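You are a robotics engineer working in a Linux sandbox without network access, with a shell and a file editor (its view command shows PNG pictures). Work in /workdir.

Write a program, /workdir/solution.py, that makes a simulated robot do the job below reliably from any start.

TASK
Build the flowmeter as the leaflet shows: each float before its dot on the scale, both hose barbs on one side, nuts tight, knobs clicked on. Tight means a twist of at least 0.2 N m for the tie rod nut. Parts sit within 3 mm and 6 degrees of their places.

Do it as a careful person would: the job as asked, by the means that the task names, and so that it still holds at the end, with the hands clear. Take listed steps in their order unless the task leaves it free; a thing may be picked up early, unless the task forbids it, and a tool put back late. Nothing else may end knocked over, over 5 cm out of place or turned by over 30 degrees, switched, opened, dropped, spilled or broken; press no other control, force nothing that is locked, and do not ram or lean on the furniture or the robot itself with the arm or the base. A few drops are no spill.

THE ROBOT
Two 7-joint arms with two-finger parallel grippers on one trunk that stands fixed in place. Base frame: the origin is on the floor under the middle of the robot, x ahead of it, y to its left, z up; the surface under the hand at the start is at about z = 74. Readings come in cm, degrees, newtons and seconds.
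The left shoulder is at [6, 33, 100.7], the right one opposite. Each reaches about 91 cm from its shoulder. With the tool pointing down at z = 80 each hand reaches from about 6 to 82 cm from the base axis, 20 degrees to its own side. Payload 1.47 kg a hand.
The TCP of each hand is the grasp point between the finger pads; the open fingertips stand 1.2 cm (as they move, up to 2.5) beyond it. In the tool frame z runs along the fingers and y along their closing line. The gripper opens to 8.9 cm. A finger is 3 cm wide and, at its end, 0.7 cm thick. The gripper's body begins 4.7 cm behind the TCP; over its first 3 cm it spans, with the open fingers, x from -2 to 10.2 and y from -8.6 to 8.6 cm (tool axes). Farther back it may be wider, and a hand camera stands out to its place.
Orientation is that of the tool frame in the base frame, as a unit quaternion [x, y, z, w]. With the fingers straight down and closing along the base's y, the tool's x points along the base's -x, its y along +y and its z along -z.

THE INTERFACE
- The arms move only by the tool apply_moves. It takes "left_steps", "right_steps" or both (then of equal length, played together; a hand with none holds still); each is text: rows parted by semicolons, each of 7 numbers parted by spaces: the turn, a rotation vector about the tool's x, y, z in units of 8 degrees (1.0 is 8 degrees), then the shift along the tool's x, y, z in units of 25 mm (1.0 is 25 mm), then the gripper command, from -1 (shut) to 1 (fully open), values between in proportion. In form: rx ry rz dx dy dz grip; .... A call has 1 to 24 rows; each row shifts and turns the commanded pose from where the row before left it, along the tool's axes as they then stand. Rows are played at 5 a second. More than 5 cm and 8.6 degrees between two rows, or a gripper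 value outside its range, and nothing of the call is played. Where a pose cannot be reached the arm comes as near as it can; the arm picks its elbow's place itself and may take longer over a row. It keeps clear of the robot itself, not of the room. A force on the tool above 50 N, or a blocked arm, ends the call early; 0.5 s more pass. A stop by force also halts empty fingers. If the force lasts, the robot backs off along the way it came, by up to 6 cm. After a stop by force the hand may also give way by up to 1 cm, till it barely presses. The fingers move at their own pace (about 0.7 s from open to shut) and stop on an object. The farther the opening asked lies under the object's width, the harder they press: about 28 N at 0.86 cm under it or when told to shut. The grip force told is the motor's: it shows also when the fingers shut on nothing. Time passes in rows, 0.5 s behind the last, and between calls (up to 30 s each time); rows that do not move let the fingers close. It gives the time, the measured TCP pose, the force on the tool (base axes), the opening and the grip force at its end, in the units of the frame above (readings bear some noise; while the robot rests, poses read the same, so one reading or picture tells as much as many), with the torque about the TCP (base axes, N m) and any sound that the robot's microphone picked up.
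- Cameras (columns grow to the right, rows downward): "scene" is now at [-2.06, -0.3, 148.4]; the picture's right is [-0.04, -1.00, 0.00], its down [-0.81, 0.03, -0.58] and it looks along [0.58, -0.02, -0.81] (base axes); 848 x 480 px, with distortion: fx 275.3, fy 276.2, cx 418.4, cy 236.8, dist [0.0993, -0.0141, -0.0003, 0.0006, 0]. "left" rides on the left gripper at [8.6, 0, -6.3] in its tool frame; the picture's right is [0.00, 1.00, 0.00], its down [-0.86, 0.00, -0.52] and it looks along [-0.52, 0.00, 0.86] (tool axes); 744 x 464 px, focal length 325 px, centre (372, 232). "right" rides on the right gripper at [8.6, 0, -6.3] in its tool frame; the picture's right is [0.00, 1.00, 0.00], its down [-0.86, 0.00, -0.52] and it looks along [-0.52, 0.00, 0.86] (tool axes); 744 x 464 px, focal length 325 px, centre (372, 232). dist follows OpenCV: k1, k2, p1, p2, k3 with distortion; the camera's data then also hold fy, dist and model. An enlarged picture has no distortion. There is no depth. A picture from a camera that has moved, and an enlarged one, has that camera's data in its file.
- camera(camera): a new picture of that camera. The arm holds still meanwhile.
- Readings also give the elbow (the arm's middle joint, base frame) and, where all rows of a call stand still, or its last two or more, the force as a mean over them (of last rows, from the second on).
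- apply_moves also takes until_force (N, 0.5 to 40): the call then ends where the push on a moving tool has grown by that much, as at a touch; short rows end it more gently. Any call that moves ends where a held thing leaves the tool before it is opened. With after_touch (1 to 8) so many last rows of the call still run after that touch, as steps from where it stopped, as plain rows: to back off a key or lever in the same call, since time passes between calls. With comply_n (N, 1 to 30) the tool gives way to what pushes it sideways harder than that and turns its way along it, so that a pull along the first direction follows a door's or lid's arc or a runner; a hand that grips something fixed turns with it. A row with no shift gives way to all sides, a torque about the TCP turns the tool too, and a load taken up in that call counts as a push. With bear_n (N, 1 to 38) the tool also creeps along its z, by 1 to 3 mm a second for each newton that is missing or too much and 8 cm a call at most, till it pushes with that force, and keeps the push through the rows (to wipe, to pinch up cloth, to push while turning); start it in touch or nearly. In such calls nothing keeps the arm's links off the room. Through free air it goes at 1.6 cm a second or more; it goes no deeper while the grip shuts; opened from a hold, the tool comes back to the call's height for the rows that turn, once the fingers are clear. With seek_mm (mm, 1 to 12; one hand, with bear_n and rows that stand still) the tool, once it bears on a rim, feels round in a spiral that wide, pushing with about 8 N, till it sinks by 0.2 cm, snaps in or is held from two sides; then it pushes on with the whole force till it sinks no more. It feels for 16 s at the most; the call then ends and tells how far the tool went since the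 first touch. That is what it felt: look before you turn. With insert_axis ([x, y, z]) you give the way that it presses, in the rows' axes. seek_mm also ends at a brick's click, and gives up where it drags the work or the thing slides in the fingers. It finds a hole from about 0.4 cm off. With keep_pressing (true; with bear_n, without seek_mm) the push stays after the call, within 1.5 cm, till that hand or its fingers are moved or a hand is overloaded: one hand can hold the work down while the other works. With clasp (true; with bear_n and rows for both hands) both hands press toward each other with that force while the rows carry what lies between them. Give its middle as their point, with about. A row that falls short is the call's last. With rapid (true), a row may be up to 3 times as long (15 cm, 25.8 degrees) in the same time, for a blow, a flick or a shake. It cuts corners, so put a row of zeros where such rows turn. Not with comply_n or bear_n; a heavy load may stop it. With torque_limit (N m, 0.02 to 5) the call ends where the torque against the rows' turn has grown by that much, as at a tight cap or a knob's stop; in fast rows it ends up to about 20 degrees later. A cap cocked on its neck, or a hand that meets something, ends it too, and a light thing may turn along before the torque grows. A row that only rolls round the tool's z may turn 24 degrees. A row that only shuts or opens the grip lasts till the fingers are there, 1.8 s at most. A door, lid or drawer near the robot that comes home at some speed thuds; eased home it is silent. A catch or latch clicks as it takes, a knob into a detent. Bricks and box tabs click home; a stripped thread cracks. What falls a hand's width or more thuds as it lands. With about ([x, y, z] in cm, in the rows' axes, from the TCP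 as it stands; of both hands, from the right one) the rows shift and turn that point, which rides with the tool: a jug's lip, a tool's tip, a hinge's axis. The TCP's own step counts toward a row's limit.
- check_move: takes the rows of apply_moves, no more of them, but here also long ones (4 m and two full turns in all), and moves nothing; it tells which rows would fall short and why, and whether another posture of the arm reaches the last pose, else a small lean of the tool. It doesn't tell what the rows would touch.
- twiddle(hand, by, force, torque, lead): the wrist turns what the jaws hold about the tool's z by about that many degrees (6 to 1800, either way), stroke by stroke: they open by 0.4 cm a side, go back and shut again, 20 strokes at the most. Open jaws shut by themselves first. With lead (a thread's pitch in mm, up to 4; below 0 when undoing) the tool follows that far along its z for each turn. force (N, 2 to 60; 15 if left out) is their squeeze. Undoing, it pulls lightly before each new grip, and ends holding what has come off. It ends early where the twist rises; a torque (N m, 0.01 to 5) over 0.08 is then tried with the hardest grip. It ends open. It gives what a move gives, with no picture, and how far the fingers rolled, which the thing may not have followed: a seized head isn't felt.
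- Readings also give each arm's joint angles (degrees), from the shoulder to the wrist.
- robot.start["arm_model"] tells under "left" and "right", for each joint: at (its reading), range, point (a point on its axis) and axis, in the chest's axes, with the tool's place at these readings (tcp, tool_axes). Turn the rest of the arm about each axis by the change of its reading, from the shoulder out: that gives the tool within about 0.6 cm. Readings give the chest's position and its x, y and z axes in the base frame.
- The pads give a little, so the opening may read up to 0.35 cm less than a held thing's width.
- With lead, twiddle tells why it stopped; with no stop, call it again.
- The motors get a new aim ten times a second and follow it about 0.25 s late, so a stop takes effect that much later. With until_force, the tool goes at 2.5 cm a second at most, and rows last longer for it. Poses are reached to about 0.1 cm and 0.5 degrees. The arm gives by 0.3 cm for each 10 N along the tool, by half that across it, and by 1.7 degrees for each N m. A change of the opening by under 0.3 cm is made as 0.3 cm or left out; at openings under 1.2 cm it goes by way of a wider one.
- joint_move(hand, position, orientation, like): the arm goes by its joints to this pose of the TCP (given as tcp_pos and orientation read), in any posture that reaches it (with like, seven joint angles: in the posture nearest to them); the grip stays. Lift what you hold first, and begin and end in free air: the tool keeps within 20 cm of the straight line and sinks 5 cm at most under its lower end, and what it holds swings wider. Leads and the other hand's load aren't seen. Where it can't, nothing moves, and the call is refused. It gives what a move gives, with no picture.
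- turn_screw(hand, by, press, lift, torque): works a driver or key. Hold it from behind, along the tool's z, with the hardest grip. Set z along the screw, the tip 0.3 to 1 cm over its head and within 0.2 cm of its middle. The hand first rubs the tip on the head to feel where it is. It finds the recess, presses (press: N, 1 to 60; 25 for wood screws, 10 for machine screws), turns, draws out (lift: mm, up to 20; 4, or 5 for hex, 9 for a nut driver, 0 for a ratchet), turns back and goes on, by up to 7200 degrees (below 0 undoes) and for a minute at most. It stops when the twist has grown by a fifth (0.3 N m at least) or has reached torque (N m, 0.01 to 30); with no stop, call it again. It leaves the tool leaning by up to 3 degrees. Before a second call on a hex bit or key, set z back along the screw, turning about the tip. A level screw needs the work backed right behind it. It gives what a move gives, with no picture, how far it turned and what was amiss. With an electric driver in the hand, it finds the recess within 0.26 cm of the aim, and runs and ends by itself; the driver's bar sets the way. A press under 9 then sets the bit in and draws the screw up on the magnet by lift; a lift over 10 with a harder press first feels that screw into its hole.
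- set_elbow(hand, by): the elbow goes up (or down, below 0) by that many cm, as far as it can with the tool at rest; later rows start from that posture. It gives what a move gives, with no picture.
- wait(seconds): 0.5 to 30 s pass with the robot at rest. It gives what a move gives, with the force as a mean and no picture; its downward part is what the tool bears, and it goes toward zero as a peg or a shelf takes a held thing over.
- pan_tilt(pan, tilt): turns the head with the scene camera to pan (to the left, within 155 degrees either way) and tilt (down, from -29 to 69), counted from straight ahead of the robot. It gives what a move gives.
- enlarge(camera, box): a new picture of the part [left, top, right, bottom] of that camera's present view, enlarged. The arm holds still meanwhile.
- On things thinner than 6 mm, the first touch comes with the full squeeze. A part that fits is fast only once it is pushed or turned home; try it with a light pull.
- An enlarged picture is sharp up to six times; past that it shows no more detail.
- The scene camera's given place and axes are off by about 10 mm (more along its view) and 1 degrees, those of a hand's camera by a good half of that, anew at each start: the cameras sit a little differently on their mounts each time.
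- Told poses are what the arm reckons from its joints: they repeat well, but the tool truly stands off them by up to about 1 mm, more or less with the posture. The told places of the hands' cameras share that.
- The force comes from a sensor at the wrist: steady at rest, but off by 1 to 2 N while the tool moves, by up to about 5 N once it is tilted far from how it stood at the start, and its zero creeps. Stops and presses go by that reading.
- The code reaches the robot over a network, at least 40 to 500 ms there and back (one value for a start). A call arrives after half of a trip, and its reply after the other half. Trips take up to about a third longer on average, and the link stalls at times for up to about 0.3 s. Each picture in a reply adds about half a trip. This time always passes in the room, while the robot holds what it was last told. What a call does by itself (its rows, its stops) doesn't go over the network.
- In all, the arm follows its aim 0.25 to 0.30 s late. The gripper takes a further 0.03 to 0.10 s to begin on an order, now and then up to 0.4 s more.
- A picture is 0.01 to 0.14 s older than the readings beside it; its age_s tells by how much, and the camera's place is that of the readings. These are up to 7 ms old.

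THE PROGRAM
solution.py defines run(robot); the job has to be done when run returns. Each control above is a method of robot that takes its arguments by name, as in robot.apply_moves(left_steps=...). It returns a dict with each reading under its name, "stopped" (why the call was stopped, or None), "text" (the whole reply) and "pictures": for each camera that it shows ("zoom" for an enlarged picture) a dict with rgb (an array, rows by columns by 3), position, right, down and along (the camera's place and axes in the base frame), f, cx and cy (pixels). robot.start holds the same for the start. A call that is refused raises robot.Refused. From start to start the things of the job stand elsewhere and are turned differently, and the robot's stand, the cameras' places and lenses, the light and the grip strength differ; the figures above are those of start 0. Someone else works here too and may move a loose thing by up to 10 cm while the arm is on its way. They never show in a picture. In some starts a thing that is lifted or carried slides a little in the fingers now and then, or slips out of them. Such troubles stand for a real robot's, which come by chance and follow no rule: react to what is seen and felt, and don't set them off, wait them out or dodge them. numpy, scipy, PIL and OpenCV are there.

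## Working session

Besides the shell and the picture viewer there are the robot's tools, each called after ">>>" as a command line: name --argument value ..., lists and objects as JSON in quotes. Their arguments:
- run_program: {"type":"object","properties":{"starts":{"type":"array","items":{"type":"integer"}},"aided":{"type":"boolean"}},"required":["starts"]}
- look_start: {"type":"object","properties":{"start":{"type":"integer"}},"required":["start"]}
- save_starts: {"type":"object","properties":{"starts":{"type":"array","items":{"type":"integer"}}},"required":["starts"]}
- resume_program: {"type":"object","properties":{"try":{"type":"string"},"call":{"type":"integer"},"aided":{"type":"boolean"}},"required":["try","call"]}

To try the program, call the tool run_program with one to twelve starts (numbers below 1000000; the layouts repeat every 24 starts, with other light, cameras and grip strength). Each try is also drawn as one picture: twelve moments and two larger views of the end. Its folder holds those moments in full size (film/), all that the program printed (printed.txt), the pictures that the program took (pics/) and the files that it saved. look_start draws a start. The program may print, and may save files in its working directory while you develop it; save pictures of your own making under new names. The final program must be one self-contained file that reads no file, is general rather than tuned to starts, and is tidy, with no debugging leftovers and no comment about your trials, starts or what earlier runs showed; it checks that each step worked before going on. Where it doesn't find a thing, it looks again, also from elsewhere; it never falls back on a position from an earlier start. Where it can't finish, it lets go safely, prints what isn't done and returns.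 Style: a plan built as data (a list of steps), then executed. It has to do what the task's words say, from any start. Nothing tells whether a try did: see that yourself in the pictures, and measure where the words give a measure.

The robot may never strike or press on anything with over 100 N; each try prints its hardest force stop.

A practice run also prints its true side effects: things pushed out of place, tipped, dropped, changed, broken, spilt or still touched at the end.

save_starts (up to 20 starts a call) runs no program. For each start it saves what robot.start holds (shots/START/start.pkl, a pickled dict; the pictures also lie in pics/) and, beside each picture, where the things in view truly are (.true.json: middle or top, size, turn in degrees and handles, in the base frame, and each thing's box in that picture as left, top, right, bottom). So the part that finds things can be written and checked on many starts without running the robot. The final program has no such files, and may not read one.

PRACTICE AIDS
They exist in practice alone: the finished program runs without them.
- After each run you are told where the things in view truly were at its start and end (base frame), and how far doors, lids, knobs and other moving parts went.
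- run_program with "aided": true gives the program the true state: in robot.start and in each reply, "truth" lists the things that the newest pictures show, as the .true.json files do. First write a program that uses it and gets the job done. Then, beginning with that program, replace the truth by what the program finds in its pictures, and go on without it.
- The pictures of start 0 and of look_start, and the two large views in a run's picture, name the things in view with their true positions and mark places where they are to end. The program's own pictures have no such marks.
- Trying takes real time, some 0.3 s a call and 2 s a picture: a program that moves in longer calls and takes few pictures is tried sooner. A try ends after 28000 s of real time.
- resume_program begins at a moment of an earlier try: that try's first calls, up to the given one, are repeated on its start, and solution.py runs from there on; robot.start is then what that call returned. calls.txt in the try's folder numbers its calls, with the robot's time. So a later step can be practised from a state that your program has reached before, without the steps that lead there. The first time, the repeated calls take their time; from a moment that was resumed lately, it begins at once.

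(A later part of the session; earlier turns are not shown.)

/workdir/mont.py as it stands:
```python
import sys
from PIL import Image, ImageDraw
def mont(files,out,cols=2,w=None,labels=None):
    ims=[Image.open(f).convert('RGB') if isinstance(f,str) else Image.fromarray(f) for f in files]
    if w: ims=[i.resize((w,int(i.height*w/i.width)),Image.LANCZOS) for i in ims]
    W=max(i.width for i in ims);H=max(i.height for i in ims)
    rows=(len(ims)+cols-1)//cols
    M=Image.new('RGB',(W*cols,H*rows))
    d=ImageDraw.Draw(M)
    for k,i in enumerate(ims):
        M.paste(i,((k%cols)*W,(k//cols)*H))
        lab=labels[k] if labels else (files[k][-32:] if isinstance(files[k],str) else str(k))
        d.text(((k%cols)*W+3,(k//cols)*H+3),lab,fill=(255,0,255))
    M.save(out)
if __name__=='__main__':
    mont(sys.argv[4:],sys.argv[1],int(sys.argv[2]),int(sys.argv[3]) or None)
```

```bash
cd /workdir && cat src/07* src/08*
```

```text
# ---------------------------------------------------------------- the arms

class Link:
    """The robot's controls, its latest readings and the sounds that it has heard."""

    def __init__(self, robot):
        self.robot, self.readings, self.sounds = robot, dict(robot.start), ""

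    def call(self, control, **arguments):
        try:
            reply = getattr(self.robot, control)(**arguments)
        except self.robot.Refused as refusal:
            raise Setback(f"{control} was refused: {refusal}") from refusal
        self.readings.update(reply)
        self.sounds += str(reply.get("heard", ""))
        return reply


class Arm:
    """One arm with its gripper and camera."""

    def __init__(self, link, side):
        self.link, self.side = link, side
        start = link.readings
        self.chain = Chain(start["arm_model"][side],
                           frame(start["chest position"], np.transpose(start["chest axes"])))
        self.mount, self.table, self.lens = MOUNT, None, None
        self.aim, self.opening = self.pose, FULL_OPENING  # what it was last told
        self.load = None   # the thing in the fingers, posed in the tool frame
        self.tries = 0     # how often the load has been taken to a seat
        self.perch = None  # the height from which the hand went down to work
        self.parked = False

    def read(self, name):
        return np.array(self.link.readings[f"{self.side}_{name}"], float)

    @property
    def pose(self):
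        return frame(self.read("tcp_pos"), Rotation.from_quat(self.read("orientation")).as_matrix())

    @property
    def posture(self):
        return self.read("joint angles")

    @property
    def width(self):
        return float(self.read("width"))

    def holds(self, kind):
        """Whether the fingers have stopped on a thing of that kind's width."""
        return kind.width - min(0.35, kind.width / 2) < self.width < kind.width + 0.25

    def play(self, targets, **options):
        """Moves by one row to each target. Tells why it was stopped, if it was."""
        for first in range(0, len(targets), 24):
            rows = []
            for target in targets[first:first + 24]:
                change, self.aim = inverse(self.aim) @ target, target
                row = *rotation_vector(change) / 8, *change[:3, 3] / 2.5, 2 * self.opening / FULL_OPENING - 1
                rows.append(" ".join(f"{number:.6f}" for number in row))
            try:
                stopped = self.link.call("apply_moves", **{f"{self.side}_steps": ";".join(rows)}, **options)["stopped"]
            except Setback:
                self.aim = self.pose
                raise
            if stopped:
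                self.aim = self.pose
                return stopped
        return None

    def rows_along(self, poses, step):
        """Evenly spaced targets from the present aim through the poses."""
        poses = [self.aim, *poses]
        marks = np.cumsum([0] + [max(np.divide(apart(a, b), (step, 8))) + 1e-9 for a, b in zip(poses, poses[1:])])
        places = np.interp(spaced(0, marks[-1], 1)[1:], marks, np.arange(len(poses)))
        return [between(poses[k], poses[k + 1], place - k)
                for place, k in zip(places, np.minimum(places.astype(int), len(poses) - 2))]

    def follow(self, *legs, step=4.5):
        """Moves through free air along legs of poses, with a short halt at each corner."""
        start, targets = self.aim, []
        for leg in legs:
            if len(leg) > 1 or max(np.divide(apart(self.aim, leg[0]), (0.05, 0.3))) > 1:
                targets += [self.aim] * bool(targets) + self.rows_along(leg, step)
                self.aim = targets[-1]
        self.aim = start
        stopped = self.play(targets)
        distance, angle = apart(self.aim, self.pose)
        self.aim = self.pose
        if stopped or distance > 0.7 or angle > 3:
            raise Setback(f"the {self.side} hand did not arrive: {stopped or 'it fell short'}")

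    def rise(self, height):
        self.follow([shift(z=height) @ self.aim], step=0.6)

    def back_off(self):
        """Lifts the hand straight up to where it came down from."""
        perch, self.perch = self.perch, None
        if perch and perch > self.aim[2, 3]:
            self.rise(perch - self.aim[2, 3])

    def settle(self, goal, point):
        """Goes to a pose, and trims what is left of the error at a point that rides with the tool."""
        self.follow([goal], step=1.5)
        for _ in range(3):
            error = carry(goal, point) - carry(self.pose, point)
            if np.linalg.norm(error[:2]) < 0.055:
                break
            self.play([shift(*error[:2]) @ self.aim])

    def feel(self, goal, force, step):
        """Moves until the push on the tool has grown by that force. Tells whether it did."""
        return bool(self.play(self.rows_along([goal], step), until_force=force))

    def grip(self, opening):
        self.opening = opening
        self.play([self.aim])

    def raise_elbow(self):
        """Brings the elbow back up if it has wandered to a side."""
        if abs(self.posture[2]) > 30:
            self.link.call("set_elbow", hand=self.side, by=25)
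            self.aim = self.pose

    def camera_at(self, pose):
        return Camera(pose @ self.mount, *self.lens)

    def snap(self, point=None, span=None):
        """A picture: the whole of the camera's view, or enlarged to show span cm around a point."""
        if point is None:
            picture = Picture(self.link.call("camera", camera=self.side)["pictures"][self.side], self.table)
            self.table, self.lens = picture.table, (picture.f, picture.centre, picture.size)
            return picture
        camera = self.camera_at(self.pose)
        half = camera.size * np.clip(span * camera.scale(point) / camera.size[1], 1 / 6, 1) / 2
        middle = np.clip(camera.project(point), half, camera.size - half)
        box = [int(round(edge)) for edge in (*(middle - half), *(middle + half))]
        return Picture(self.link.call("enlarge", camera=self.side, box=box)["pictures"]["zoom"], self.table)

    def look(self, point=None, span=None):
        """A new view, with the fingers in its way."""
        picture = self.snap(point, span)
        return View(picture, self.pose @ self.mount, [(fingers(round(self.width, 2)), self.pose)])

    def held(self):
        """The load as a list of (shape, pose) pairs."""
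        return [(self.load.kind.shape, self.pose @ self.load.pose)] if self.load else []

    def calibrate(self):
        """Finds how the camera sits on the hand from the look of the fingers. Gives a wide view, taken first."""
        wide, pose, width = self.snap(), self.pose, self.width
        self.mount, _ = calibrate([(wide, width)])
        for opening in (3.5, 2.5, 4.5):
            self.grip(opening)
            close = self.snap(carry(self.pose, 1.2 * Z), 5.5)
            self.mount, support = calibrate([(wide, width), (close, self.width)])
            if support > 0.6:
                return View(wide, pose @ self.mount, [(fingers(width), pose)])
        self.mount = MOUNT
        raise Setback(f"the {self.side} camera does not show the fingers clearly")


# ---------------------------------------------------------------- moving about, and looking for things

STOCK = {BASE: 1, LEAFLET: 1, CUP: 3, TUBE: 3, STOP: 3, GUARD: 1, SCALE: 1, BLOCK: 1, NUT: 2, KNOB: 3,
         **{kind: 1 for kind in FLOATS}}
HIGH = TABLE + 32


class Cell:
    """The two arms at the bench. One of them works while the other is parked."""

    def __init__(self, robot):
        self.link = Link(robot)
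        self.arms = [Arm(self.link, side) for side in ("left", "right")]
        self.bench = Bench()
        self.planner = Planner(self.bench, self.arms)
        self.ahead = robot.start["head pan, tilt"][0]
        self.watch = None  # where the latest work was done

    def carriers(self):
        return [arm for arm in self.arms if arm.load]

    def travel(self, arm, goal, opening=None):
        """Takes a hand to a pose by a free way, once the other one is parked. An empty one gets that opening."""
        for other in self.arms:
            if other is not arm:
                self.park(other)
        arm.parked, arm.perch = False, None
        self.move_over(arm, goal, arm.opening if arm.load or opening is None else opening)
        arm.perch = goal[2, 3]

    def move_over(self, arm, goal, opening):
        space = self.planner.space()
        distance, angle = apart(arm.aim, goal)
        widest = arm.load.kind.width if arm.load else max(opening, arm.opening)
        if distance < 2.5 and angle < 9 and space.under_way(goal, widest, arm.load) > 0.3:
            arm.opening = opening
            arm.follow([goal], step=1.5)
            return
        arm.raise_elbow()
        legs = plan_route(space, arm, goal, widest)
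        arm.opening = opening
        arm.follow(*legs)

    def park(self, arm):
        if not arm.parked:
            bearing = self.ahead + 80 * np.sign(arm.chain.shoulder[1])
            spot = flat(*arm.chain.shoulder[:2], HIGH, bearing) @ shift(42) @ turn(X, 180)
            self.move_over(arm, spot, arm.opening)
            arm.parked = True

    def viewpoints(self, arm):
        """Poses over the table from which the hand's camera looks down."""
        poses = np.array([flat(*arm.chain.shoulder[:2], height, bearing) @ shift(reach) @ turn(Y, -lean) @ turn(X, 180)
                          for bearing, reach, lean, height in grid(range(-120, 121, 15), (28, 40, 52, 64), (10, 40),
                                                                   [HIGH])])
        poses = poses[self.bench.inland(poses[:, :3, 3] + 22 * unit(poses[:, :3, 0] * (1, 1, 0))) > 0]
        return poses[arm.chain.solve(poses)[1] < 1.5] if len(poses) else poses

    def survey(self, done, near=None, views=(), limit=7):
        """Looks at the table from one place after another, most of all near a point, until done() holds."""
        views, cells = list(views), GROUND.reshape(*GROUND_SHAPE, 3)[::4, ::4].reshape(-1, 3)
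        for count in range(limit + 1):
            if views:
                self.bench.update(views)
            if done() or count == limit:
                break
            reach = np.min([np.linalg.norm((cells - arm.chain.shoulder)[:, :2], axis=1) for arm in self.arms], axis=0)
            worth = (reach < 88) * np.clip(1 + self.bench.inland(cells) / 12, 0, 1)
            if near is not None:
                worth *= 0.01 + np.exp(-0.5 * (np.linalg.norm((cells - near)[:, :2], axis=1) / 12) ** 2)
            for view in views:
                seen = view.lookup(view.colours, cells) * (view.scale(cells) > 5)
                worth *= np.select([seen == TAN, seen > 0], [0.05, 0.5], 1)
            options = []
            for arm in self.carriers() or self.arms:
                clear = ~arm.camera_at(np.eye(4)).silhouette([(fingers(1.5), np.eye(4))], 10)
                for pose in self.viewpoints(arm):
                    camera = arm.camera_at(pose)
                    gain = worth @ (camera.lookup(clear, cells) * np.clip(camera.scale(cells) - 5, 0, 3))
                    fresh = all(np.linalg.norm(camera.eye - view.eye) > 9 for view in views)
                    options.append((gain * fresh * (1 - 0.2 * arm.parked), arm, pose))
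            _, arm, pose = max(options, key=lambda option: option[0], default=(0, None, None))
            if arm is None:
                raise Setback("the table is not in sight")
            self.travel(arm, pose, 1.5)
            views.append(arm.look().behind(arm.held()))
        return done()

    def accounted_for(self, kind):
        """Whether all things of a kind are known: loose, in a hand or built in."""
        others = [thing for thing in self.bench.things if thing.seat] + [arm.load for arm in self.carriers()]
        return len(self.bench.loose(kind)) + sum(thing.kind is kind for thing in others) >= STOCK[kind]

    def stocked(self):
        return all(map(self.accounted_for, STOCK)) and bool(self.bench.dots)

    def need(self, kind):
        """The loose things of a kind, searched for if none is known."""
        if not self.bench.loose(kind) and not self.survey(lambda: bool(self.bench.loose(kind)), self.watch):
            raise Setback(f"no {kind.name} is to be found")
        return self.bench.loose(kind)

    def refit(self, thing, views, doubt=FLAT_DOUBT, pivot=None):
        """Measures a large thing anew in close views. If they do not show it there, it counts as lost."""
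        others = [other for other in self.bench.things if thing not in (other, other.on)
                  and np.linalg.norm(other.middle - thing.middle) < 30]
        found = fit([view.behind(placed(others)) for view in views], self.bench.whole(thing), thing.pose, doubt,
                    (0, 0, 0.15, 0.25, 0.25, 0), pivot, tries=2)
        log("refit", thing.kind.name, found, inverse(thing.pose) @ found.pose)  # DEV
        if found.support < 0.45 or found.tested < 100:
            thing.lost = True
            raise Setback(f"the {thing.kind.name} is not where it was")
        self.bench.move(thing, found.pose)

    def neighbours(self, thing):
        """What a thing stands on and what else stands there, as (shape, pose) pairs."""
        return placed(other for other in self.bench.things if other is not thing and thing.on in (other, other.on))

    def inspect(self, arm, thing):
        """Measures a thing from above before it is taken."""
        if thing.kind.colour and not thing.on:
            view = arm.look(thing.middle, 11)
            seen = [(other, hull) for other, hull in self.bench.note_small(view)
                    if other.kind.colour == thing.kind.colour and np.linalg.norm(other.middle - thing.middle) < 4]
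            thing, hull = min(seen, key=lambda pair: np.linalg.norm(pair[0].middle - thing.middle),
                              default=(thing, None))
            result = examine(view, thing, hull) if seen else None
            if not result:
                self.bench.things = [other for other in self.bench.things if other is not thing]
                raise Setback(f"the {thing.kind.name} is not where it was")
            log("examine", result[0].name, result[1], result[1].pose)  # DEV
            thing.kind, thing.pose = result[0], result[1].pose
            return thing
        wide = arm.look()
        self.refit(thing.on or thing, [wide])
        if thing.on:
            others = self.neighbours(thing)
            close = arm.look(carry(thing.pose, thing.kind.shape.high[2] * Z), 6 if thing.kind.round else 12)
            found = fit([wide.behind(others), close.behind(others)], thing.kind.shape, thing.pose,
                        (0.4, 0.3, 0, 0, 0, 0), (0, 0, 0.05, 1.5, 1, 0.5 * (not thing.kind.round)))
            log("inspect", thing.kind.name, found, inverse(thing.pose) @ found.pose)  # DEV
            if found.support < 0.35:
                self.bench.things.remove(thing)
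                raise Setback(f"the {thing.kind.name} is not where it was")
            thing.pose = found.pose
        return thing
```

```bash
cd /workdir && cat src/09* src/10*; cat dev/hooks.py
```

```text
# ---------------------------------------------------------------- taking, placing and fastening

SEARCH = ((0, 0), (0.12, 0), (-0.12, 0), (0, 0.12), (0, -0.12), (0.24, 0), (-0.24, 0))
NUT_PITCH_MM, NUT_TORQUE_NM = 1.25, 0.3


class Handler(Cell):
    """Takes things up and puts them down. Whatever goes wrong raises Setback."""

    def fetch(self, things, *planners):
        """Takes one of the things after a close look, by the first planner that finds a transfer. Gives that."""
        def choose(things):
            for planner in planners:
                if transfers := list(filter(None, map(planner, things))):
                    return min(transfers, key=lambda transfer: transfer.cost)
            raise Setback(f"there is no way to move the {kind.name}")

        kind = things[0].kind
        transfer = choose(things)
        for _ in range(4):
            arm, looked_from, self.watch = transfer.arm, transfer.pick, transfer.thing.middle
            self.planner.shunned.append(transfer.pick)
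            self.travel(arm, shift(z=LOOK_HEIGHT) @ transfer.pick, kind.opening)
            thing = self.inspect(arm, transfer.thing)
            self.planner.shunned.pop()
            if thing.kind is not kind:
                raise Setback(f"what seemed a {kind.name} is a {thing.kind.name}")
            transfer = choose([thing])
            log("plan", transfer)  # DEV
            distance, angle = apart(looked_from, transfer.pick)
            if transfer.arm is arm and distance < 2.5 and angle < 17:
                self.grasp(transfer)
                return transfer
        raise Setback(f"no hold on the {kind.name} is settled on")

    def close_on(self, arm, pose, kind):
        """Comes straight down to a pose and shuts the fingers on a thing of that kind."""
        self.planner.shunned.append(pose)
        opening = arm.opening
        arm.follow([shift(z=arm.perch - pose[2, 3] - 1) @ pose], step=1.5)
        if arm.feel(pose, 6, 0.4):
            raise Setback(f"the fingers met something on their way down to the {kind.name}")
        arm.settle(pose, fingertip(kind.width) * Z)
        arm.grip(0.0)
        log("grip", kind.name, arm.width, arm.read("gripper_force"), arm.read("force"))  # DEV
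        if not arm.holds(kind):
            arm.grip(opening)
            raise Setback(f"the fingers did not close on the {kind.name}")

    def grasp(self, transfer):
        arm, kind = transfer.arm, transfer.thing.kind
        if self.planner.space(transfer.thing).at_work(transfer.pick, kind.opening) < 0.4:
            arm.grip(kind.release)
        self.close_on(arm, transfer.pick, kind)
        origin = (inverse(arm.pose) @ transfer.pick @ transfer.hold)[:3, 3] * (1, 0, 1)
        arm.load, arm.tries = Thing(kind, frame(origin, transfer.hold[:3, :3])), 0
        self.bench.things.remove(transfer.thing)
        stopped = arm.feel(shift(z=LOOK_HEIGHT) @ arm.aim, 15, 0.5)
        self.check_load(arm)
        if stopped:
            self.let_go(arm).on = transfer.thing.on
            raise Setback(f"the {kind.name} does not come away")

    def check_load(self, arm):
        if not arm.holds(arm.load.kind):
            raise Setback(f"the {arm.load.kind.name} has slipped out of the fingers")

    def measure_hold(self, arm, views):
        """Finds how the load sits in the fingers. A rubber cup is squashed there."""
        kind, rigid = arm.load.kind, arm.pose @ arm.load.pose
        squash = np.diag([1.01, (arm.width + 0.05) / (2 * CUP.shape.high[1]), 1, 1]) if kind is CUP else np.eye(4)
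        views = [view.behind(placed(thing for thing in self.bench.things if thing.kind is BASE or thing.seat))
                 for view in views]
        pivot = frame(carry(arm.pose, (fingertip(kind.width) - 0.7) * Z), rigid[:3, :3])
        for doubt, tries, enough in (((0.3, 0, 0.3, 0, 4, 0), 3, 0.55), ((1, 0, 1.2, 0, 20, 0), 6, 0.35)):
            found = fit(views, kind.shape, rigid @ squash, doubt, (0, 0.05, 0, 0.7, 0, 0.3 * (not kind.round)), pivot,
                        tries)
            log("hold", kind.name, found, inverse(rigid @ squash) @ found.pose)  # DEV
            if found.support > enough:
                arm.load.pose = inverse(arm.pose) @ found.pose @ inverse(squash)
                return
        raise Setback(f"the {kind.name} does not show in the fingers")

    def find_mouth(self, base, seat, view):
        """Where the mouth of the cup or tube at a seat is."""
        taker = next(thing for thing in self.bench.riders(base)
                     if thing.kind is seat.into and thing.seat and thing.seat.place[0] == seat.place[0])
        found = fit([view.behind(self.neighbours(taker))], taker.kind.shape, taker.pose, (0.3, 0.3, 0, 0, 0, 0))
        log("mouth", taker.kind.name, found, inverse(taker.pose) @ found.pose)  # DEV
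        if found.support < 0.35:
            raise Setback(f"the {taker.kind.name} does not show in its place")
        return carry(found.pose, taker.kind.shape.high[2] * Z)

    def take_aim(self, arm, goal, target):
        """Holds the load just above its target and measures both. Gives the target as corrected."""
        kind, across = arm.load.kind, target[:3, 1]
        aside = 4.0 * (kind is BLOCK and goal.seat is not None)
        sideways = aside * across * np.sign(across @ (arm.chain.shoulder - target[:3, 3]))
        self.travel(arm, frame(sideways + goal.hover * Z) @ target @ inverse(arm.load.pose))
        self.check_load(arm)
        near_end = 0 if kind.round else (kind.shape.high[0] - 1) * np.sign(arm.load.pose[0, 0])
        views = [arm.look(), arm.look(carry(arm.pose @ arm.load.pose, near_end * X) - sideways / 2, 7 + aside)]
        self.measure_hold(arm, views)
        if goal.seat:
            base, views = self.bench.one(BASE), [view.behind(arm.held()) for view in views]
            on_base = inverse(base.pose) @ target
            self.refit(base, views)
            target = base.pose @ on_base
            if goal.seat.into in (CUP, TUBE):
                target[:2, 3] = self.find_mouth(base, goal.seat, views[1])[:2]
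        return target

    def insert(self, arm, goal, target):
        """Feels the load down to the target, giving way where it wedges. Tells whether it got there."""
        tip, tool = arm.load.pose[:3, 3], target @ inverse(arm.load.pose)
        if np.linalg.norm((tool - arm.aim)[:2, 3]) > 0.6:
            arm.follow([shift(z=goal.hover) @ tool], step=1.5)
        arm.settle(shift(z=goal.entry + 0.45) @ tool, tip)
        at_rest, height = arm.read("force"), carry(arm.pose, tip)[2] - target[2, 3]
        for _ in range(4):
            arm.feel(shift(z=-height - 0.3 * goal.firm) @ arm.aim, goal.push, 0.12)
            self.check_load(arm)
            height, push = carry(arm.pose, tip)[2] - target[2, 3], (arm.read("force") - at_rest) * (1, 1, 0)
            log("  felt", carry(arm.pose, tip) - target[:3, 3], arm.read("force") - at_rest)  # DEV
            if height < goal.slack or height > goal.entry - 0.3 or np.linalg.norm(push) < 1:
                break
            arm.play([frame(0.07 * unit(push)) @ arm.aim])
        return height < goal.slack

    def deliver(self, arm, goal):
        """Lowers the load into its place at a goal, and keeps hold of it. Gives the pose that it was aimed at."""
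        place = self.planner.placing(arm, goal)
        if place is None:
            raise Setback(f"there is no way to bring the {arm.load.kind.name} to its place")
        self.planner.shunned.append(place)
        target, self.watch = place @ arm.load.pose, place[:3, 3]
        for along, across in SEARCH:
            target = self.take_aim(arm, goal, target)
            if self.insert(arm, goal, frame(along * np.cross(place[:3, 1], Z) + across * place[:3, 1]) @ target):
                return target
            arm.back_off()
        raise Setback(f"the {arm.load.kind.name} does not go in")

    def let_go(self, arm):
        """Opens the fingers and lifts them clear. Gives the thing as it is thought to stand."""
        thing = Thing(arm.load.kind, arm.pose @ arm.load.pose)
        arm.load = None
        self.bench.things.append(thing)
        arm.grip(thing.kind.release)
        arm.rise(3.0)
        return thing

    def set_down(self, arm, halt):
        self.deliver(arm, halt)
        thing = self.let_go(arm)
        thing.pose = shift(z=TABLE - carry(thing.pose, thing.kind.shape.cloud)[:, 2].min()) @ thing.pose

    def put_away(self, arm):
        """Sets the load down on a free spot, the way up that it is held."""
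        held = Thing(arm.load.kind, arm.pose @ arm.load.pose)
        upright = frame(rotation=arm.load.pose[:3, :3])
        for halt in self.planner.halts(held, stance_of(FINGERS_DOWN @ upright), held.middle):
            if self.planner.placing(arm, halt) is not None:
                return self.set_down(arm, halt)
        raise Setback(f"there is no room to put down the {held.kind.name}")

    def recover(self):
        """Gets the hands clear after a setback, and looks for whatever has gone missing."""
        for arm in self.arms:
            if arm.load and not arm.holds(arm.load.kind):
                arm.load, self.watch = None, arm.pose[:3, 3]
            arm.back_off()
        self.survey(self.stocked, self.watch)
        for arm in self.carriers():
            if arm.tries != 1 and arm.load.kind not in (SCALE, GUARD):
                self.put_away(arm)

    def give_up(self):
        """Frees the hands and parks them, as far as that can be done."""
        for arm in self.arms:
            with suppress(Setback):
                arm.back_off()
                if arm.load and arm.holds(arm.load.kind):
                    self.put_away(arm)
            with suppress(Setback):
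                if arm.load:
                    arm.feel(shift(z=TABLE - arm.aim[2, 3]) @ arm.aim, 3, 0.4)
                    self.let_go(arm)
                self.park(arm)


class Builder(Handler):
    """The skills that the plan's steps name. Each one checks its work and raises Setback if it has failed."""

    def look_round(self):
        """Calibrates the hands' cameras and finds the things of the job."""
        views = [arm.calibrate() for arm in self.arms if arm.mount is MOUNT]
        self.survey(self.stocked, views=views)
        self.need(BASE)

    def draw_near(self):
        """Draws the base within easy reach by its tie rods, first moving aside whatever is in the way."""
        for _ in range(14):
            base, = self.need(BASE)
            course = self.planner.course(base)
            if course is None:
                break
            if course.in_the_way:
                clearing = partial(self.planner.clearing, toward=base.middle, keep_out=course.ground)
                transfer = self.fetch(course.in_the_way[:1], clearing)
                self.set_down(transfer.arm, transfer.goal)
            else:
                self.tow(base, course)

    def tow(self, base, course):
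        arm, rod, on_base, self.watch = course.arm, course.rod * X, inverse(base.pose) @ course.grip, base.middle
        log("tow", course.rod, course.bearing, course.length, arm.side, lean_of(course.grip))  # DEV
        self.travel(arm, shift(z=ROD_LOOK_HEIGHT) @ course.grip, ROD.opening)
        self.refit(base, [arm.look()])
        self.close_on(arm, base.pose @ on_base, ROD)
        start = arm.pose
        way = carry(base.pose @ tow(course.rod, course.bearing, course.length), rod) - carry(base.pose, rod)
        try:
            stopped = arm.feel(frame(way) @ arm.aim, 25, 0.45)
        finally:
            self.bench.move(base, base.pose @ tow(course.rod, course.bearing, apart(start, arm.pose)[0]))
            arm.grip(ROD.release)
        arm.back_off()
        self.refit(base, [arm.look()], (0.8, 0.8, 0, 0, 0, 12), base.pose @ frame(rod))
        if stopped:
            raise Setback("the base met something on its way")

    def place(self, seat):
        """Puts a part into its seat, fetching it unless a hand still holds it. Gives the arm and the part's aim."""
        for _ in range(5):
            base, = self.need(BASE)
            goal = seat_goal(seat, base.pose)
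            for arm in self.carriers():
                arm.tries += 1
                return arm, self.deliver(arm, goal)
            things = self.need(seat.kind)
            transfer = self.fetch([thing for thing in things if thing.on is base] or things,
                                  partial(self.planner.transfer, goal=goal), partial(self.planner.detour, goal=goal))
            if transfer.goal is not goal:
                self.set_down(transfer.arm, transfer.goal)
        raise Setback(f"the {seat.kind.name} does not come to stand as it should")

    def sight_part(self, arm, thing, seated):
        """Looks for a part at its seat. Tells whether it is in it, and gives its pose if it shows elsewhere nearby."""
        kind = thing.kind
        middle = carry(seated, (kind.shape.middle if kind in FLOATS else kind.shape.high)[2] * Z)
        view = arm.look(middle, 7) if kind.round else arm.look()
        if kind in FLOATS:
            share = (view.lookup(view.picture.colours, carry(seated, kind.shape.cloud)) == kind.colour).mean()
            log("float", share)  # DEV
            return share > 0.2, None
        view, yaw = view.behind(self.neighbours(thing)), 0.5 * (not kind.round)
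        near = fit([view], kind.shape, seated, (0.15, 0.15, 0.15, 0, 0, 0), (0, 0, 0, 1.5, 1.5, yaw), seated)
        best = near
        if near.support < 0.7:
            wide = fit([view], kind.shape, seated @ shift(z=0.7), (0.6, 0.6, 0.8, 6, 6, 0), (0,) * 5 + (yaw,), seated, 5)
            log("wide", kind.name, wide, inverse(seated) @ wide.pose)  # DEV
            best = wide if wide.support > near.support + 0.15 else near
        log("verify", kind.name, near, inverse(seated) @ near.pose)  # DEV
        distance, angle = apart(seated, best.pose)
        return best.support > 0.4 and distance < 0.35 and angle < 5, best.pose if best.support > 0.55 else None

    def confirm(self, arm, thing, seat):
        """Checks that a part sits in its seat, from other sides too if need be, and books it as built in."""
        base = thing.on = self.bench.one(BASE)
        spin = heading_of(base.pose[:3, :3].T @ thing.pose[:3, 0]) if thing.kind.round else 0
        for look in range(3):
            if look:
                self.travel(arm, self.planner.lookout(arm, carry(base.pose, seat.place) + thing.kind.shape.high[2] * Z))
                self.refit(base, [arm.look()])
            seated = base.pose @ flat(*seat.place, spin)
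            sits, pose = self.sight_part(arm, thing, seated)
            if sits:
                break
        else:
            if pose is not None:
                thing.pose = pose
                raise Setback(f"the {thing.kind.name} does not sit right")
            self.bench.things.remove(thing)
            if self.survey(partial(self.accounted_for, thing.kind), base.middle, limit=4):
                raise Setback(f"the {thing.kind.name} has fallen off")
            print(f"The {thing.kind.name} was felt to go in, but it does not show clearly.")
            self.bench.things.append(thing)
        thing.pose, thing.seat = base.pose @ flat(*seat.place, spin), seat

    def install(self, seat):
        arm, _ = self.place(seat)
        self.confirm(arm, self.let_go(arm), seat)

    def drop_float(self, seat):
        """Installs the float that has the colour of the scale's dot behind that tube."""
        if not self.survey(lambda: bool(self.bench.dots), self.need(SCALE)[0].middle):
            raise Setback("the dots on the scale cannot be read")
        self.install(replace(seat, kind=self.bench.dots[seat.place[0]]))

    def screw_on(self, seat):
        """Starts a nut on its rod, centres the hand on the rod, and turns until the twist has risen."""
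        arm, target = self.place(seat)
        nut, arm.load, stopped = arm.load, None, None
        log("nut hold", nut.pose)  # DEV
        for angle in (240, 1440, 1440, 1440, 1440, 1440):
            stopped = self.link.call("twiddle", hand=arm.side, by=angle, force=20, torque=NUT_TORQUE_NM,
                                     lead=NUT_PITCH_MM)["stopped"]
            arm.aim, arm.opening = arm.pose, arm.width
            log("twiddle", extra(self.link.readings), (arm.pose @ nut.pose - target)[:3, 3], arm.pose[:2, 3] - target[:2, 3])  # DEV
            if stopped or (arm.pose @ nut.pose)[2, 3] < target[2, 3] - seat.drop - 0.5:
                break
            arm.follow([flat(*target[:2, 3], arm.aim[2, 3], heading_of(arm.aim[:3, 0])) @ turn(X, 180)])
        arm.load = nut
        thing = self.let_go(arm)
        self.confirm(arm, thing, seat)
        if "twist" not in (stopped or ""):
            thing.seat = None
            raise Setback("the nut has not become tight")

    def click_on(self, seat):
        """Sets a knob on its stem and presses it with the shut fingers until it is heard to snap on."""
        self.link.sounds = ""
        arm, target = self.place(seat)
        thing = self.let_go(arm)
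        on_top = frame(carry(target, KNOB.shape.high[2] * Z), arm.aim[:3, :3]) @ shift(z=-fingertip(0))
        arm.grip(0.0)
        for force in (32, 38):
            arm.follow([shift(z=0.7) @ on_top], step=1.0)
            arm.feel(shift(z=-1.8) @ on_top, force, 0.12)
            log("press", extra(self.link.readings)[:1], arm.pose[:3, 3] - on_top[:3, 3], arm.read("force"))  # DEV
            if clicked := "snap" in self.link.sounds or "click" in self.link.sounds:
                break
        arm.follow([shift(z=2.0) @ on_top], step=1.0)
        arm.grip(KNOB.release)
        self.confirm(arm, thing, seat)
        if not clicked:
            thing.seat = None
            raise Setback("the knob has not clicked on")

    def stand_back(self):
        for arm in self.arms:
            self.park(arm)


# ---------------------------------------------------------------- the plan

@dataclass
class Step:
    name: str
    skill: callable
    seat: Seat = None


ATTEMPTS = 6
PLAN = [
    Step("look round", Builder.look_round),
    Step("base within reach", Builder.draw_near),
    *(Step(f"seal cup {n}", Builder.install, Seat(CUP, (x, 0, FLOOR), DECK, DECK, drop=0.35, firm=False))
      for n, x in enumerate(COLUMNS, 1)),
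    *(Step(f"flow tube {n}", Builder.install, Seat(TUBE, (x, 0, 2.6), 4.5, 4.5, into=CUP, lean=40))
      for n, x in enumerate(COLUMNS, 1)),
    *(Step(f"float {n}", Builder.drop_float, Seat(None, (x, 0, 5.2), 13.1, 13.1, 0.85, TUBE, 7.3, firm=False, push=5))
      for n, x in enumerate(COLUMNS, 1)),
    *(Step(f"float stop {n}", Builder.install, Seat(STOP, (x, 0, 12.4), 13.1, 13.1, 0.45, TUBE))
      for n, x in enumerate(COLUMNS, 1)),
    Step("tube guard", Builder.install, Seat(GUARD, (0, -SLOT, FLOOR), DECK, DECK, lean=50, push=4)),
    Step("scale plate", Builder.install, Seat(SCALE, (0, SLOT, FLOOR), DECK, DECK, lean=50, push=4)),
    Step("valve block", Builder.install, Seat(BLOCK, (0, 0, SHOULDER), ROD_TOP, SHOULDER, lean=40, push=6)),
    *(Step(f"nut {n}", Builder.screw_on, Seat(NUT, (x, 0, 15.7), ROD_TOP, ROD_TOP, drop=0.7, lean=1, push=4))
      for n, x in enumerate(RODS, 1)),
    *(Step(f"knob {n}", Builder.click_on, Seat(KNOB, (x, 0, 16.15), 17.1, 16.5, into=BLOCK, drop=0.35, lean=1))
      for n, x in enumerate(COLUMNS, 1)),
    Step("stand back", Builder.stand_back),
]


def carry_out(builder, step):
    """Does a step, and begins it anew after each setback. Tells whether it is done."""
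    builder.planner.shunned = []
    mark(builder, step)  # DEV
    for attempt in range(ATTEMPTS):
        try:
            if attempt:
                builder.recover()
            step.skill(builder, *([step.seat] if step.seat else []))
            return True
        except Setback as setback:
            print(f"{step.name}: {setback}")
    return False


def run(robot):
    builder = Builder(robot)
    steps = begin(builder, PLAN)  # DEV
    for number, step in enumerate(steps):
        if not carry_out(builder, step):
            builder.give_up()
            print("Not done:", ", ".join(step.name for step in PLAN[number:]))
            return
    print("The flowmeter is built.")


# DEV hooks
import pickle, base64, zlib, time, builtins, traceback
np.set_printoptions(precision=2, suppress=True, linewidth=200)
_B = [None]; _REC = []; _LOG = []; _LOGGING = [False]
def extra(reply):
    return [l[:120] for l in reply['text'].split('\n') if l and not l.startswith(('left', 'right', 'time_s', 'chest', 'head pan'))]
def _fmt(a):
    if isinstance(a, Fit): return 'sup %.2f/%d' % (a.support, a.tested)
    if isinstance(a, Transfer): return '%s %s cost %.1f lean %.0f/%.0f pick %s hdg %.0f/%.0f hold %s to %s' % (a.arm.side, a.thing.kind.name, a.cost, lean_of(a.pick), lean_of(a.place), a.pick[:3, 3], heading_of(a.pick[:3, 0]), heading_of(a.place[:3, 0]), a.hold[:3, 3], a.place[:3, 3])
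    if isinstance(a, np.ndarray) and a.shape == (4, 4): return '%s rot %s' % (a[:3, 3], rotation_vector(a).round(1))
    return str(a)
def _stamp():
    return '[%d %.0fs]' % (len(_REC), _B[0].link.readings['time_s']) if _B[0] else ''
def log(*a):
    line = ' '.join(['  ', _stamp(), *map(_fmt, a)])
    _LOG.append(line)
    if _LOGGING[0]: builtins.print(line)
def print(*a, **k):
    if _B[0]:
        _LOG.append('!! ' + _stamp() + ' ' + ' '.join(map(str, a))); a = (_stamp(), *a)
    builtins.print(*a, **k)
_KINDS = {k.name: k for k in SMALL + LARGE + [TUBE, SCALE, GUARD]}
def _dump(b, full=True):
    T = b.bench.things; seats = [s.seat for s in PLAN]
    ix = lambda t: next((k for k, o in enumerate(T) if o is t), None)
    return dict(calls=len(_REC), things=[(t.kind.name, t.pose.copy(), ix(t.on), next((k for k, s in enumerate(seats) if s and s.place == t.seat.place), None) if t.seat else None, t.lost) for t in T],
                bare=np.packbits(b.bench.bare) if full else None, rim=b.bench.rim, dots={x: k.name for x, k in b.bench.dots.items()}, ahead=b.ahead,
                loads=[a.load and (a.load.kind.name, a.load.pose.copy()) for a in b.arms],
                arms=[dict(aim=a.aim, opening=a.opening, parked=a.parked, mount=a.mount, table=a.table, lens=a.lens) for a in b.arms])
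def _load(b, d):
    T = [Thing(_KINDS[n], p, None, None if s is None else PLAN[s].seat, l) for n, p, o, s, l in d['things']]
    for t, e in zip(T, d['things']): t.on = None if e[2] is None else T[e[2]]
    b.bench.things = T; b.bench.rim = d['rim']; b.bench.dots = {x: _KINDS[n] for x, n in d.get('dots', {}).items()}; b.ahead = d['ahead']; b.watch = None
    if d['bare'] is not None: b.bench.bare = np.unpackbits(d['bare'])[:len(GROUND)] > 0
    for a, e in zip(b.arms, d['arms']): a.__dict__.update(e)
_STATES = {}
def mark(b, step):
    _STATES[step.name] = _dump(b)
    _LOG.append('== %s  call %d  t %.0f cpu %.0f' % (step.name, len(_REC), b.link.readings['time_s'], time.process_time()))
_call = Link.call
def _rec_call(self, control, **kw):
    r = _call(self, control, **kw)
    e = {k: v for k, v in r.items() if k not in ('pictures', 'arm_model')}
    e['pictures'] = {c: {**{k: v for k, v in p.items() if k != 'rgb'}, 'sum': int(np.asarray(p['rgb'], np.int64).sum())} for c, p in r.get('pictures', {}).items()}
    _REC.append(dict(control=control, kw=kw, reply=e, aims=[a.aim for a in _B[0].arms], state=_dump(_B[0], False) if control in ('camera', 'enlarge') else None))
    x = [l for l in extra(r) if control in ('apply_moves', 'set_elbow', 'joint_move') and 'changed by as much' not in l]
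    if x: log('  robot:', x)
    return r
Link.call = _rec_call
def begin(b, plan):
    _B[0] = b
    if RESUME:
        d = pickle.loads(zlib.decompress(base64.b64decode(RESUME))); _load(b, d)
    names = [s.name for s in plan]
    return [s for s in plan[names.index(FIRST) if FIRST else 0:names.index(LAST) + 1 if LAST else None] if not any(s.name.startswith(k) for k in SKIP)]
_run = run
def run(robot):
    t = time.process_time()
    try:
        _run(robot)
    except Exception:
        print(traceback.format_exc()[-900:])
    finally:
        b = _B[0]; _STATES['end'] = _dump(b)
        print('END cpu %.0f' % (time.process_time() - t))
        start = {k: v for k, v in robot.start.items() if k != 'pictures'}
        open('log.txt', 'w').write('\n'.join(_LOG) + '\n')
        pickle.dump(dict(start=start, calls=_REC, states=_STATES, opts=(RESUME, FIRST, LAST, SKIP)), open('rec.pkl', 'wb'))
```

```bash
cd /workdir && ls runs | tail -20 && cat dev/common.py dev/ed.py dev/show.py dev/stats.py
```

```text
004_start4
004_start7
005_start0
006_start0
007_start3
008_start3
009_start3
010_start3
011_start3
012_start3
013_start1
013_start3
013_start5
013_start6
014_start0
014_start12
014_start17
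014_start21
014_start8
014_start9
import sys,pickle,glob,json,time,os
sys.path.insert(0,'/workdir')
from mont import mont
for f in sorted(glob.glob('/workdir/src/[0-9]*.py')):
    exec(compile(open(f).read(),f,'exec'))
exec(compile(open('/workdir/dev/hooks.py').read(),'/workdir/dev/hooks.py','exec')); RESUME=FIRST=LAST=None; SKIP=[]
np.set_printoptions(precision=3,suppress=True,linewidth=160)
def draw(view,items,col=(255,0,255),im=None):
    im=view.picture.rgb.copy() if im is None else im
    for shape,pose in items:
        _,px,n=view.outline(shape,pose,spacing=4)
        for u in px: cv2.circle(im,(int(round(u[0]*16)),int(round(u[1]*16))),10,col,-1,cv2.LINE_AA,4)
    return im
PAL=np.zeros((256,3),np.uint8)
for c,v in ((TAN,(190,160,120)),(GREY,(120,120,130)),(DARK,(30,30,30)),(WHITE,(255,255,255)),(GREEN,(0,200,0)),(BLUE,(0,60,255)),(RED,(255,0,0)),(GOLD,(255,220,0))): PAL[c]=v
PAL[0]=(120,0,120)
def toolpose(st,h): return frame(st[h+'_tcp_pos'],Rotation.from_quat(st[h+'_orientation']).as_matrix())
def shot(n): return pickle.load(open(f'/workdir/shots/{n}/start.pkl','rb'))
def truth(n):
    t=json.load(open(f'/workdir/shots/{n}/pics/000_scene.true.json')); return t['things'] if isinstance(t,dict) else t
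def geofit(items,G,x,sp,fixed=(),reaches=(8,6,4,3,3,2.5,2,2),gs=.15):
    """items(x) -> [(view, shapefn, pose)]"""
    keys=[k for k in G if k not in fixed]; nx=len(x); x=np.array(x,float)
    from scipy.spatial import cKDTree
    for reach in reaches:
        M=[]
        for v,sf,p in items(x):
            s=sf(G);eye=carry(inverse(p),v.eye); step=max(5/v.scale(carry(p,s.middle)),s.radius/100)
            pts,px,n=v.outline(s,p); off,cl=v.nearest_edges(px,n,reach)
            idx=cKDTree(s.edges(eye,step)[0]).query(pts)[1]
            M.append((eye,step,idx,n,(px*n).sum(1)+off,cl,pts))
        def res(x,g=None):
            return np.concatenate([(v.project(carry(p,pts if g is None else sf(g).edges(e,st)[0][idx]))*n).sum(1)-fo for (v,sf,p),(e,st,idx,n,fo,cl,pts) in zip(items(x),M)])
        r=res(x); J=np.column_stack([(res(x+1e-4*e)-r)/1e-4 for e in np.eye(nx)]+[(res(x,{**G,k:G[k]+1e-7})-r)/1e-7 for k in keys]); cl=np.concatenate([m[5] for m in M]); d=np.zeros(J.shape[1])
        P=np.r_[np.array(sp,float)**-2,np.ones(len(keys))/gs**2]
        for _ in range(8):
            W=J.T*cl/(1+((r+J@d)/(.3*reach))**2)**2/4; d=-np.linalg.solve(W@J+np.diag(P),W@r+P*np.r_[x,np.zeros(len(keys))])
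        x=x+d[:nx]; G={**G,**{k:G[k]+e for k,e in zip(keys,d[nx:])}}
    print({k:round(float(v),3) for k,v in G.items()},'med',np.median(abs(r)))
    return G,x
class Run:
    def __init__(s,pre):
        s.dir=sorted(glob.glob('/workdir/runs/'+pre+'*/rec.pkl'))[0][:-8]; s.r=pickle.load(open(s.dir+'/rec.pkl','rb')); s.calls=s.r['calls']; s.states=s.r['states']
        files=[f for f in sorted(glob.glob(s.dir+'/pics/*.png')) if not os.path.basename(f).startswith('000_')]
        s.files={}; k=0
        for i,c in enumerate(s.calls,1):
            if c['control'] in('camera','enlarge'): s.files[i]=files[k] if k<len(files) else None; k+=1
    def last(s,i,key):
        for c in s.calls[:i][::-1]:
            if key in c['reply']: return c['reply'][key]
        return s.r['start'][key]
    def data(s,i):
        c=s.calls[i-1]; p=dict(list(c['reply']['pictures'].values())[0]); p['rgb']=cv2.imread(s.files[i])[...,::-1]
        if int(p['rgb'].astype(np.int64).sum())!=p['sum']: print('picture differs',i,s.files[i])
        return p
    def tool(s,i,side): return frame(s.last(i,side+'_tcp_pos'),Rotation.from_quat(s.last(i,side+'_orientation')).as_matrix())
    def view(s,i):
        side=s.calls[i-1]['kw']['camera']; a=s.states['end']['arms'][side=='right']; tool=s.tool(i,side)
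        v=View(Picture(s.data(i),a['table']),tool@a['mount'],[(fingers(round(s.last(i,side+'_width'),2)),tool)]); v.tool=tool; return v
    def bench(s,name='end'):
        class B: pass
        b=B(); b.bench=Bench(); b.arms=[]; _load(b,s.states[name]); return b.bench
def save(name,ims,cols=2,w=744): mont([np.ascontiguousarray(i) for i in ims],f'/workdir/tmp/{name}.png',cols,w)
def state(R,i):
    class B: pass
    b=B(); b.bench=Bench(); b.arms=[]; s=R.calls[i-1]['state']; _load(b,s); b.loads=[l and Thing(_KINDS[l[0]],l[1]) for l in s['loads']]; return b
def over(R,i,j=None,crop=None):
    """picture of call i with the state known at picture call j"""
    v=R.view(i); b=state(R,j or i); side=R.calls[i-1]['kw']['camera']; im=draw(v,placed(b.bench.things),(0,255,255)); l=b.loads[side=='right']
    if l: im=draw(v,[(l.kind.shape,v.tool@l.pose)],(255,0,255),im)
    return im
import re
class Still:
    def __init__(s,R,c,b):
        s.side=R.calls[c-1]['kw']['camera']; s.pose=R.tool(c,s.side); s.width=R.last(c,s.side+'_width'); s.load=b.loads[s.side=='right']
def holds(pre,kind=''):
    for d in sorted(glob.glob('/workdir/runs/'+pre+'*')):
        R=Run(os.path.basename(d)); seen=set()
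        for m in re.finditer(r'\[(\d+) \d+s\] hold (.*?) sup',open(d+'/log.txt').read()):
            c=int(m[1])
            if c not in seen and re.search(kind,m[2]): seen.add(c); yield R,c
def sub(f,a,b,n=1):
    f='/workdir/src/'+[x for x in __import__('os').listdir('/workdir/src') if x.startswith(f)][0] if len(f)==2 else f
    s=open(f).read(); assert s.count(a)>=1,(f,a); assert n==0 or s.count(a)==1,('many',f,a); open(f,'w').write(s.replace(a,b))
import sys,pickle,glob,numpy as np
np.set_printoptions(precision=2,suppress=True,linewidth=200)
from scipy.spatial.transform import Rotation
r=pickle.load(open(glob.glob('/workdir/runs/'+sys.argv[1]+'*/rec.pkl')[0],'rb')); side=sys.argv[2]; a,b=int(sys.argv[3]),int(sys.argv[4])
for i in range(a,b+1):
    c=r['calls'][i-1]; p=c['reply']; kw={k:(v if 'steps' not in k else '%d rows'%(v.count(';')+1)) for k,v in c['kw'].items()}
    aim=c['aims'][side=='right']
    if side+'_tcp_pos' not in p: print(i,c['control']); continue
    R=Rotation.from_quat(p[side+'_orientation']).as_matrix()
    print(i,'%.1f'%p['time_s'],c['control'],kw,'pos',np.array(p[side+'_tcp_pos']),'err',np.array(p[side+'_tcp_pos'])-aim[:3,3],Rotation.from_matrix(R@aim[:3,:3].T).as_rotvec(degrees=True),'F',p[side+'_force'],p.get(side+'_mean force',''),'M',p[side+'_moment'],'w',p[side+'_width'],p[side+'_gripper_force'],p['stopped'] or '',[l for l in p['text'].split('\n') if l and not l.startswith(('left','right','time_s','chest','head pan'))] if len(sys.argv)>5 else '')
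import sys,glob,re,numpy as np,collections
np.set_printoptions(precision=2,suppress=True,linewidth=200)
S=collections.defaultdict(list); num=lambda s:[float(x) for x in s.split()]
for pre in sys.argv[1:]:
  for f in sorted(glob.glob('/workdir/runs/'+pre+'*/log.txt')):
    kind=None; fresh=False
    for l in open(f):
        if m:=re.search(r'\] grip (.*?) ([\d.]+) ',l): kind=m[1].split()[-1]; fresh=True; nf=0; S['width',kind].append([float(m[2])])
        if m:=re.search(r'\] (hold|verify|mouth|inspect|refit) (.*?) sup ([\d.]+)/(\d+) \[(.*?)\] rot \[(.*?)\]',l):
            if m[1]=='hold':
                if not fresh: continue
                fresh=False
            S[m[1],m[2].split()[-1]].append([float(m[3])]+num(m[5])+num(m[6]))
        if m:=re.search(r'\] examine (.*?) sup ([\d.]+)',l): S['examine',m[1].split()[-1]].append([float(m[2])])
        if m:=re.search(r'felt \[(.*?)\]',l):
            nf+=1
            if nf==1: S['felt',kind].append(num(m[1]))
for k in sorted(S):
    a=np.array(S[k]); 
    if k[0]=='felt': print(*k,len(a),'z',np.sort(a[:,2])[[0,len(a)//2]],np.sort(a[:,2])[-6:],'xy sd',a[:,:2].std(0))
    elif a.shape[1]==1: print(*k,len(a),np.sort(a[:,0])[[0,len(a)//2,-1]])
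    else: print(*k,len(a),'sup',np.sort(a[:,0])[:3],np.median(a[:,0]).round(2),'med',np.median(a[:,1:],0),'mad',1.5*np.median(abs(a[:,1:]-np.median(a[:,1:],0)),0),'max',abs(a[:,1:]).max(0))
```

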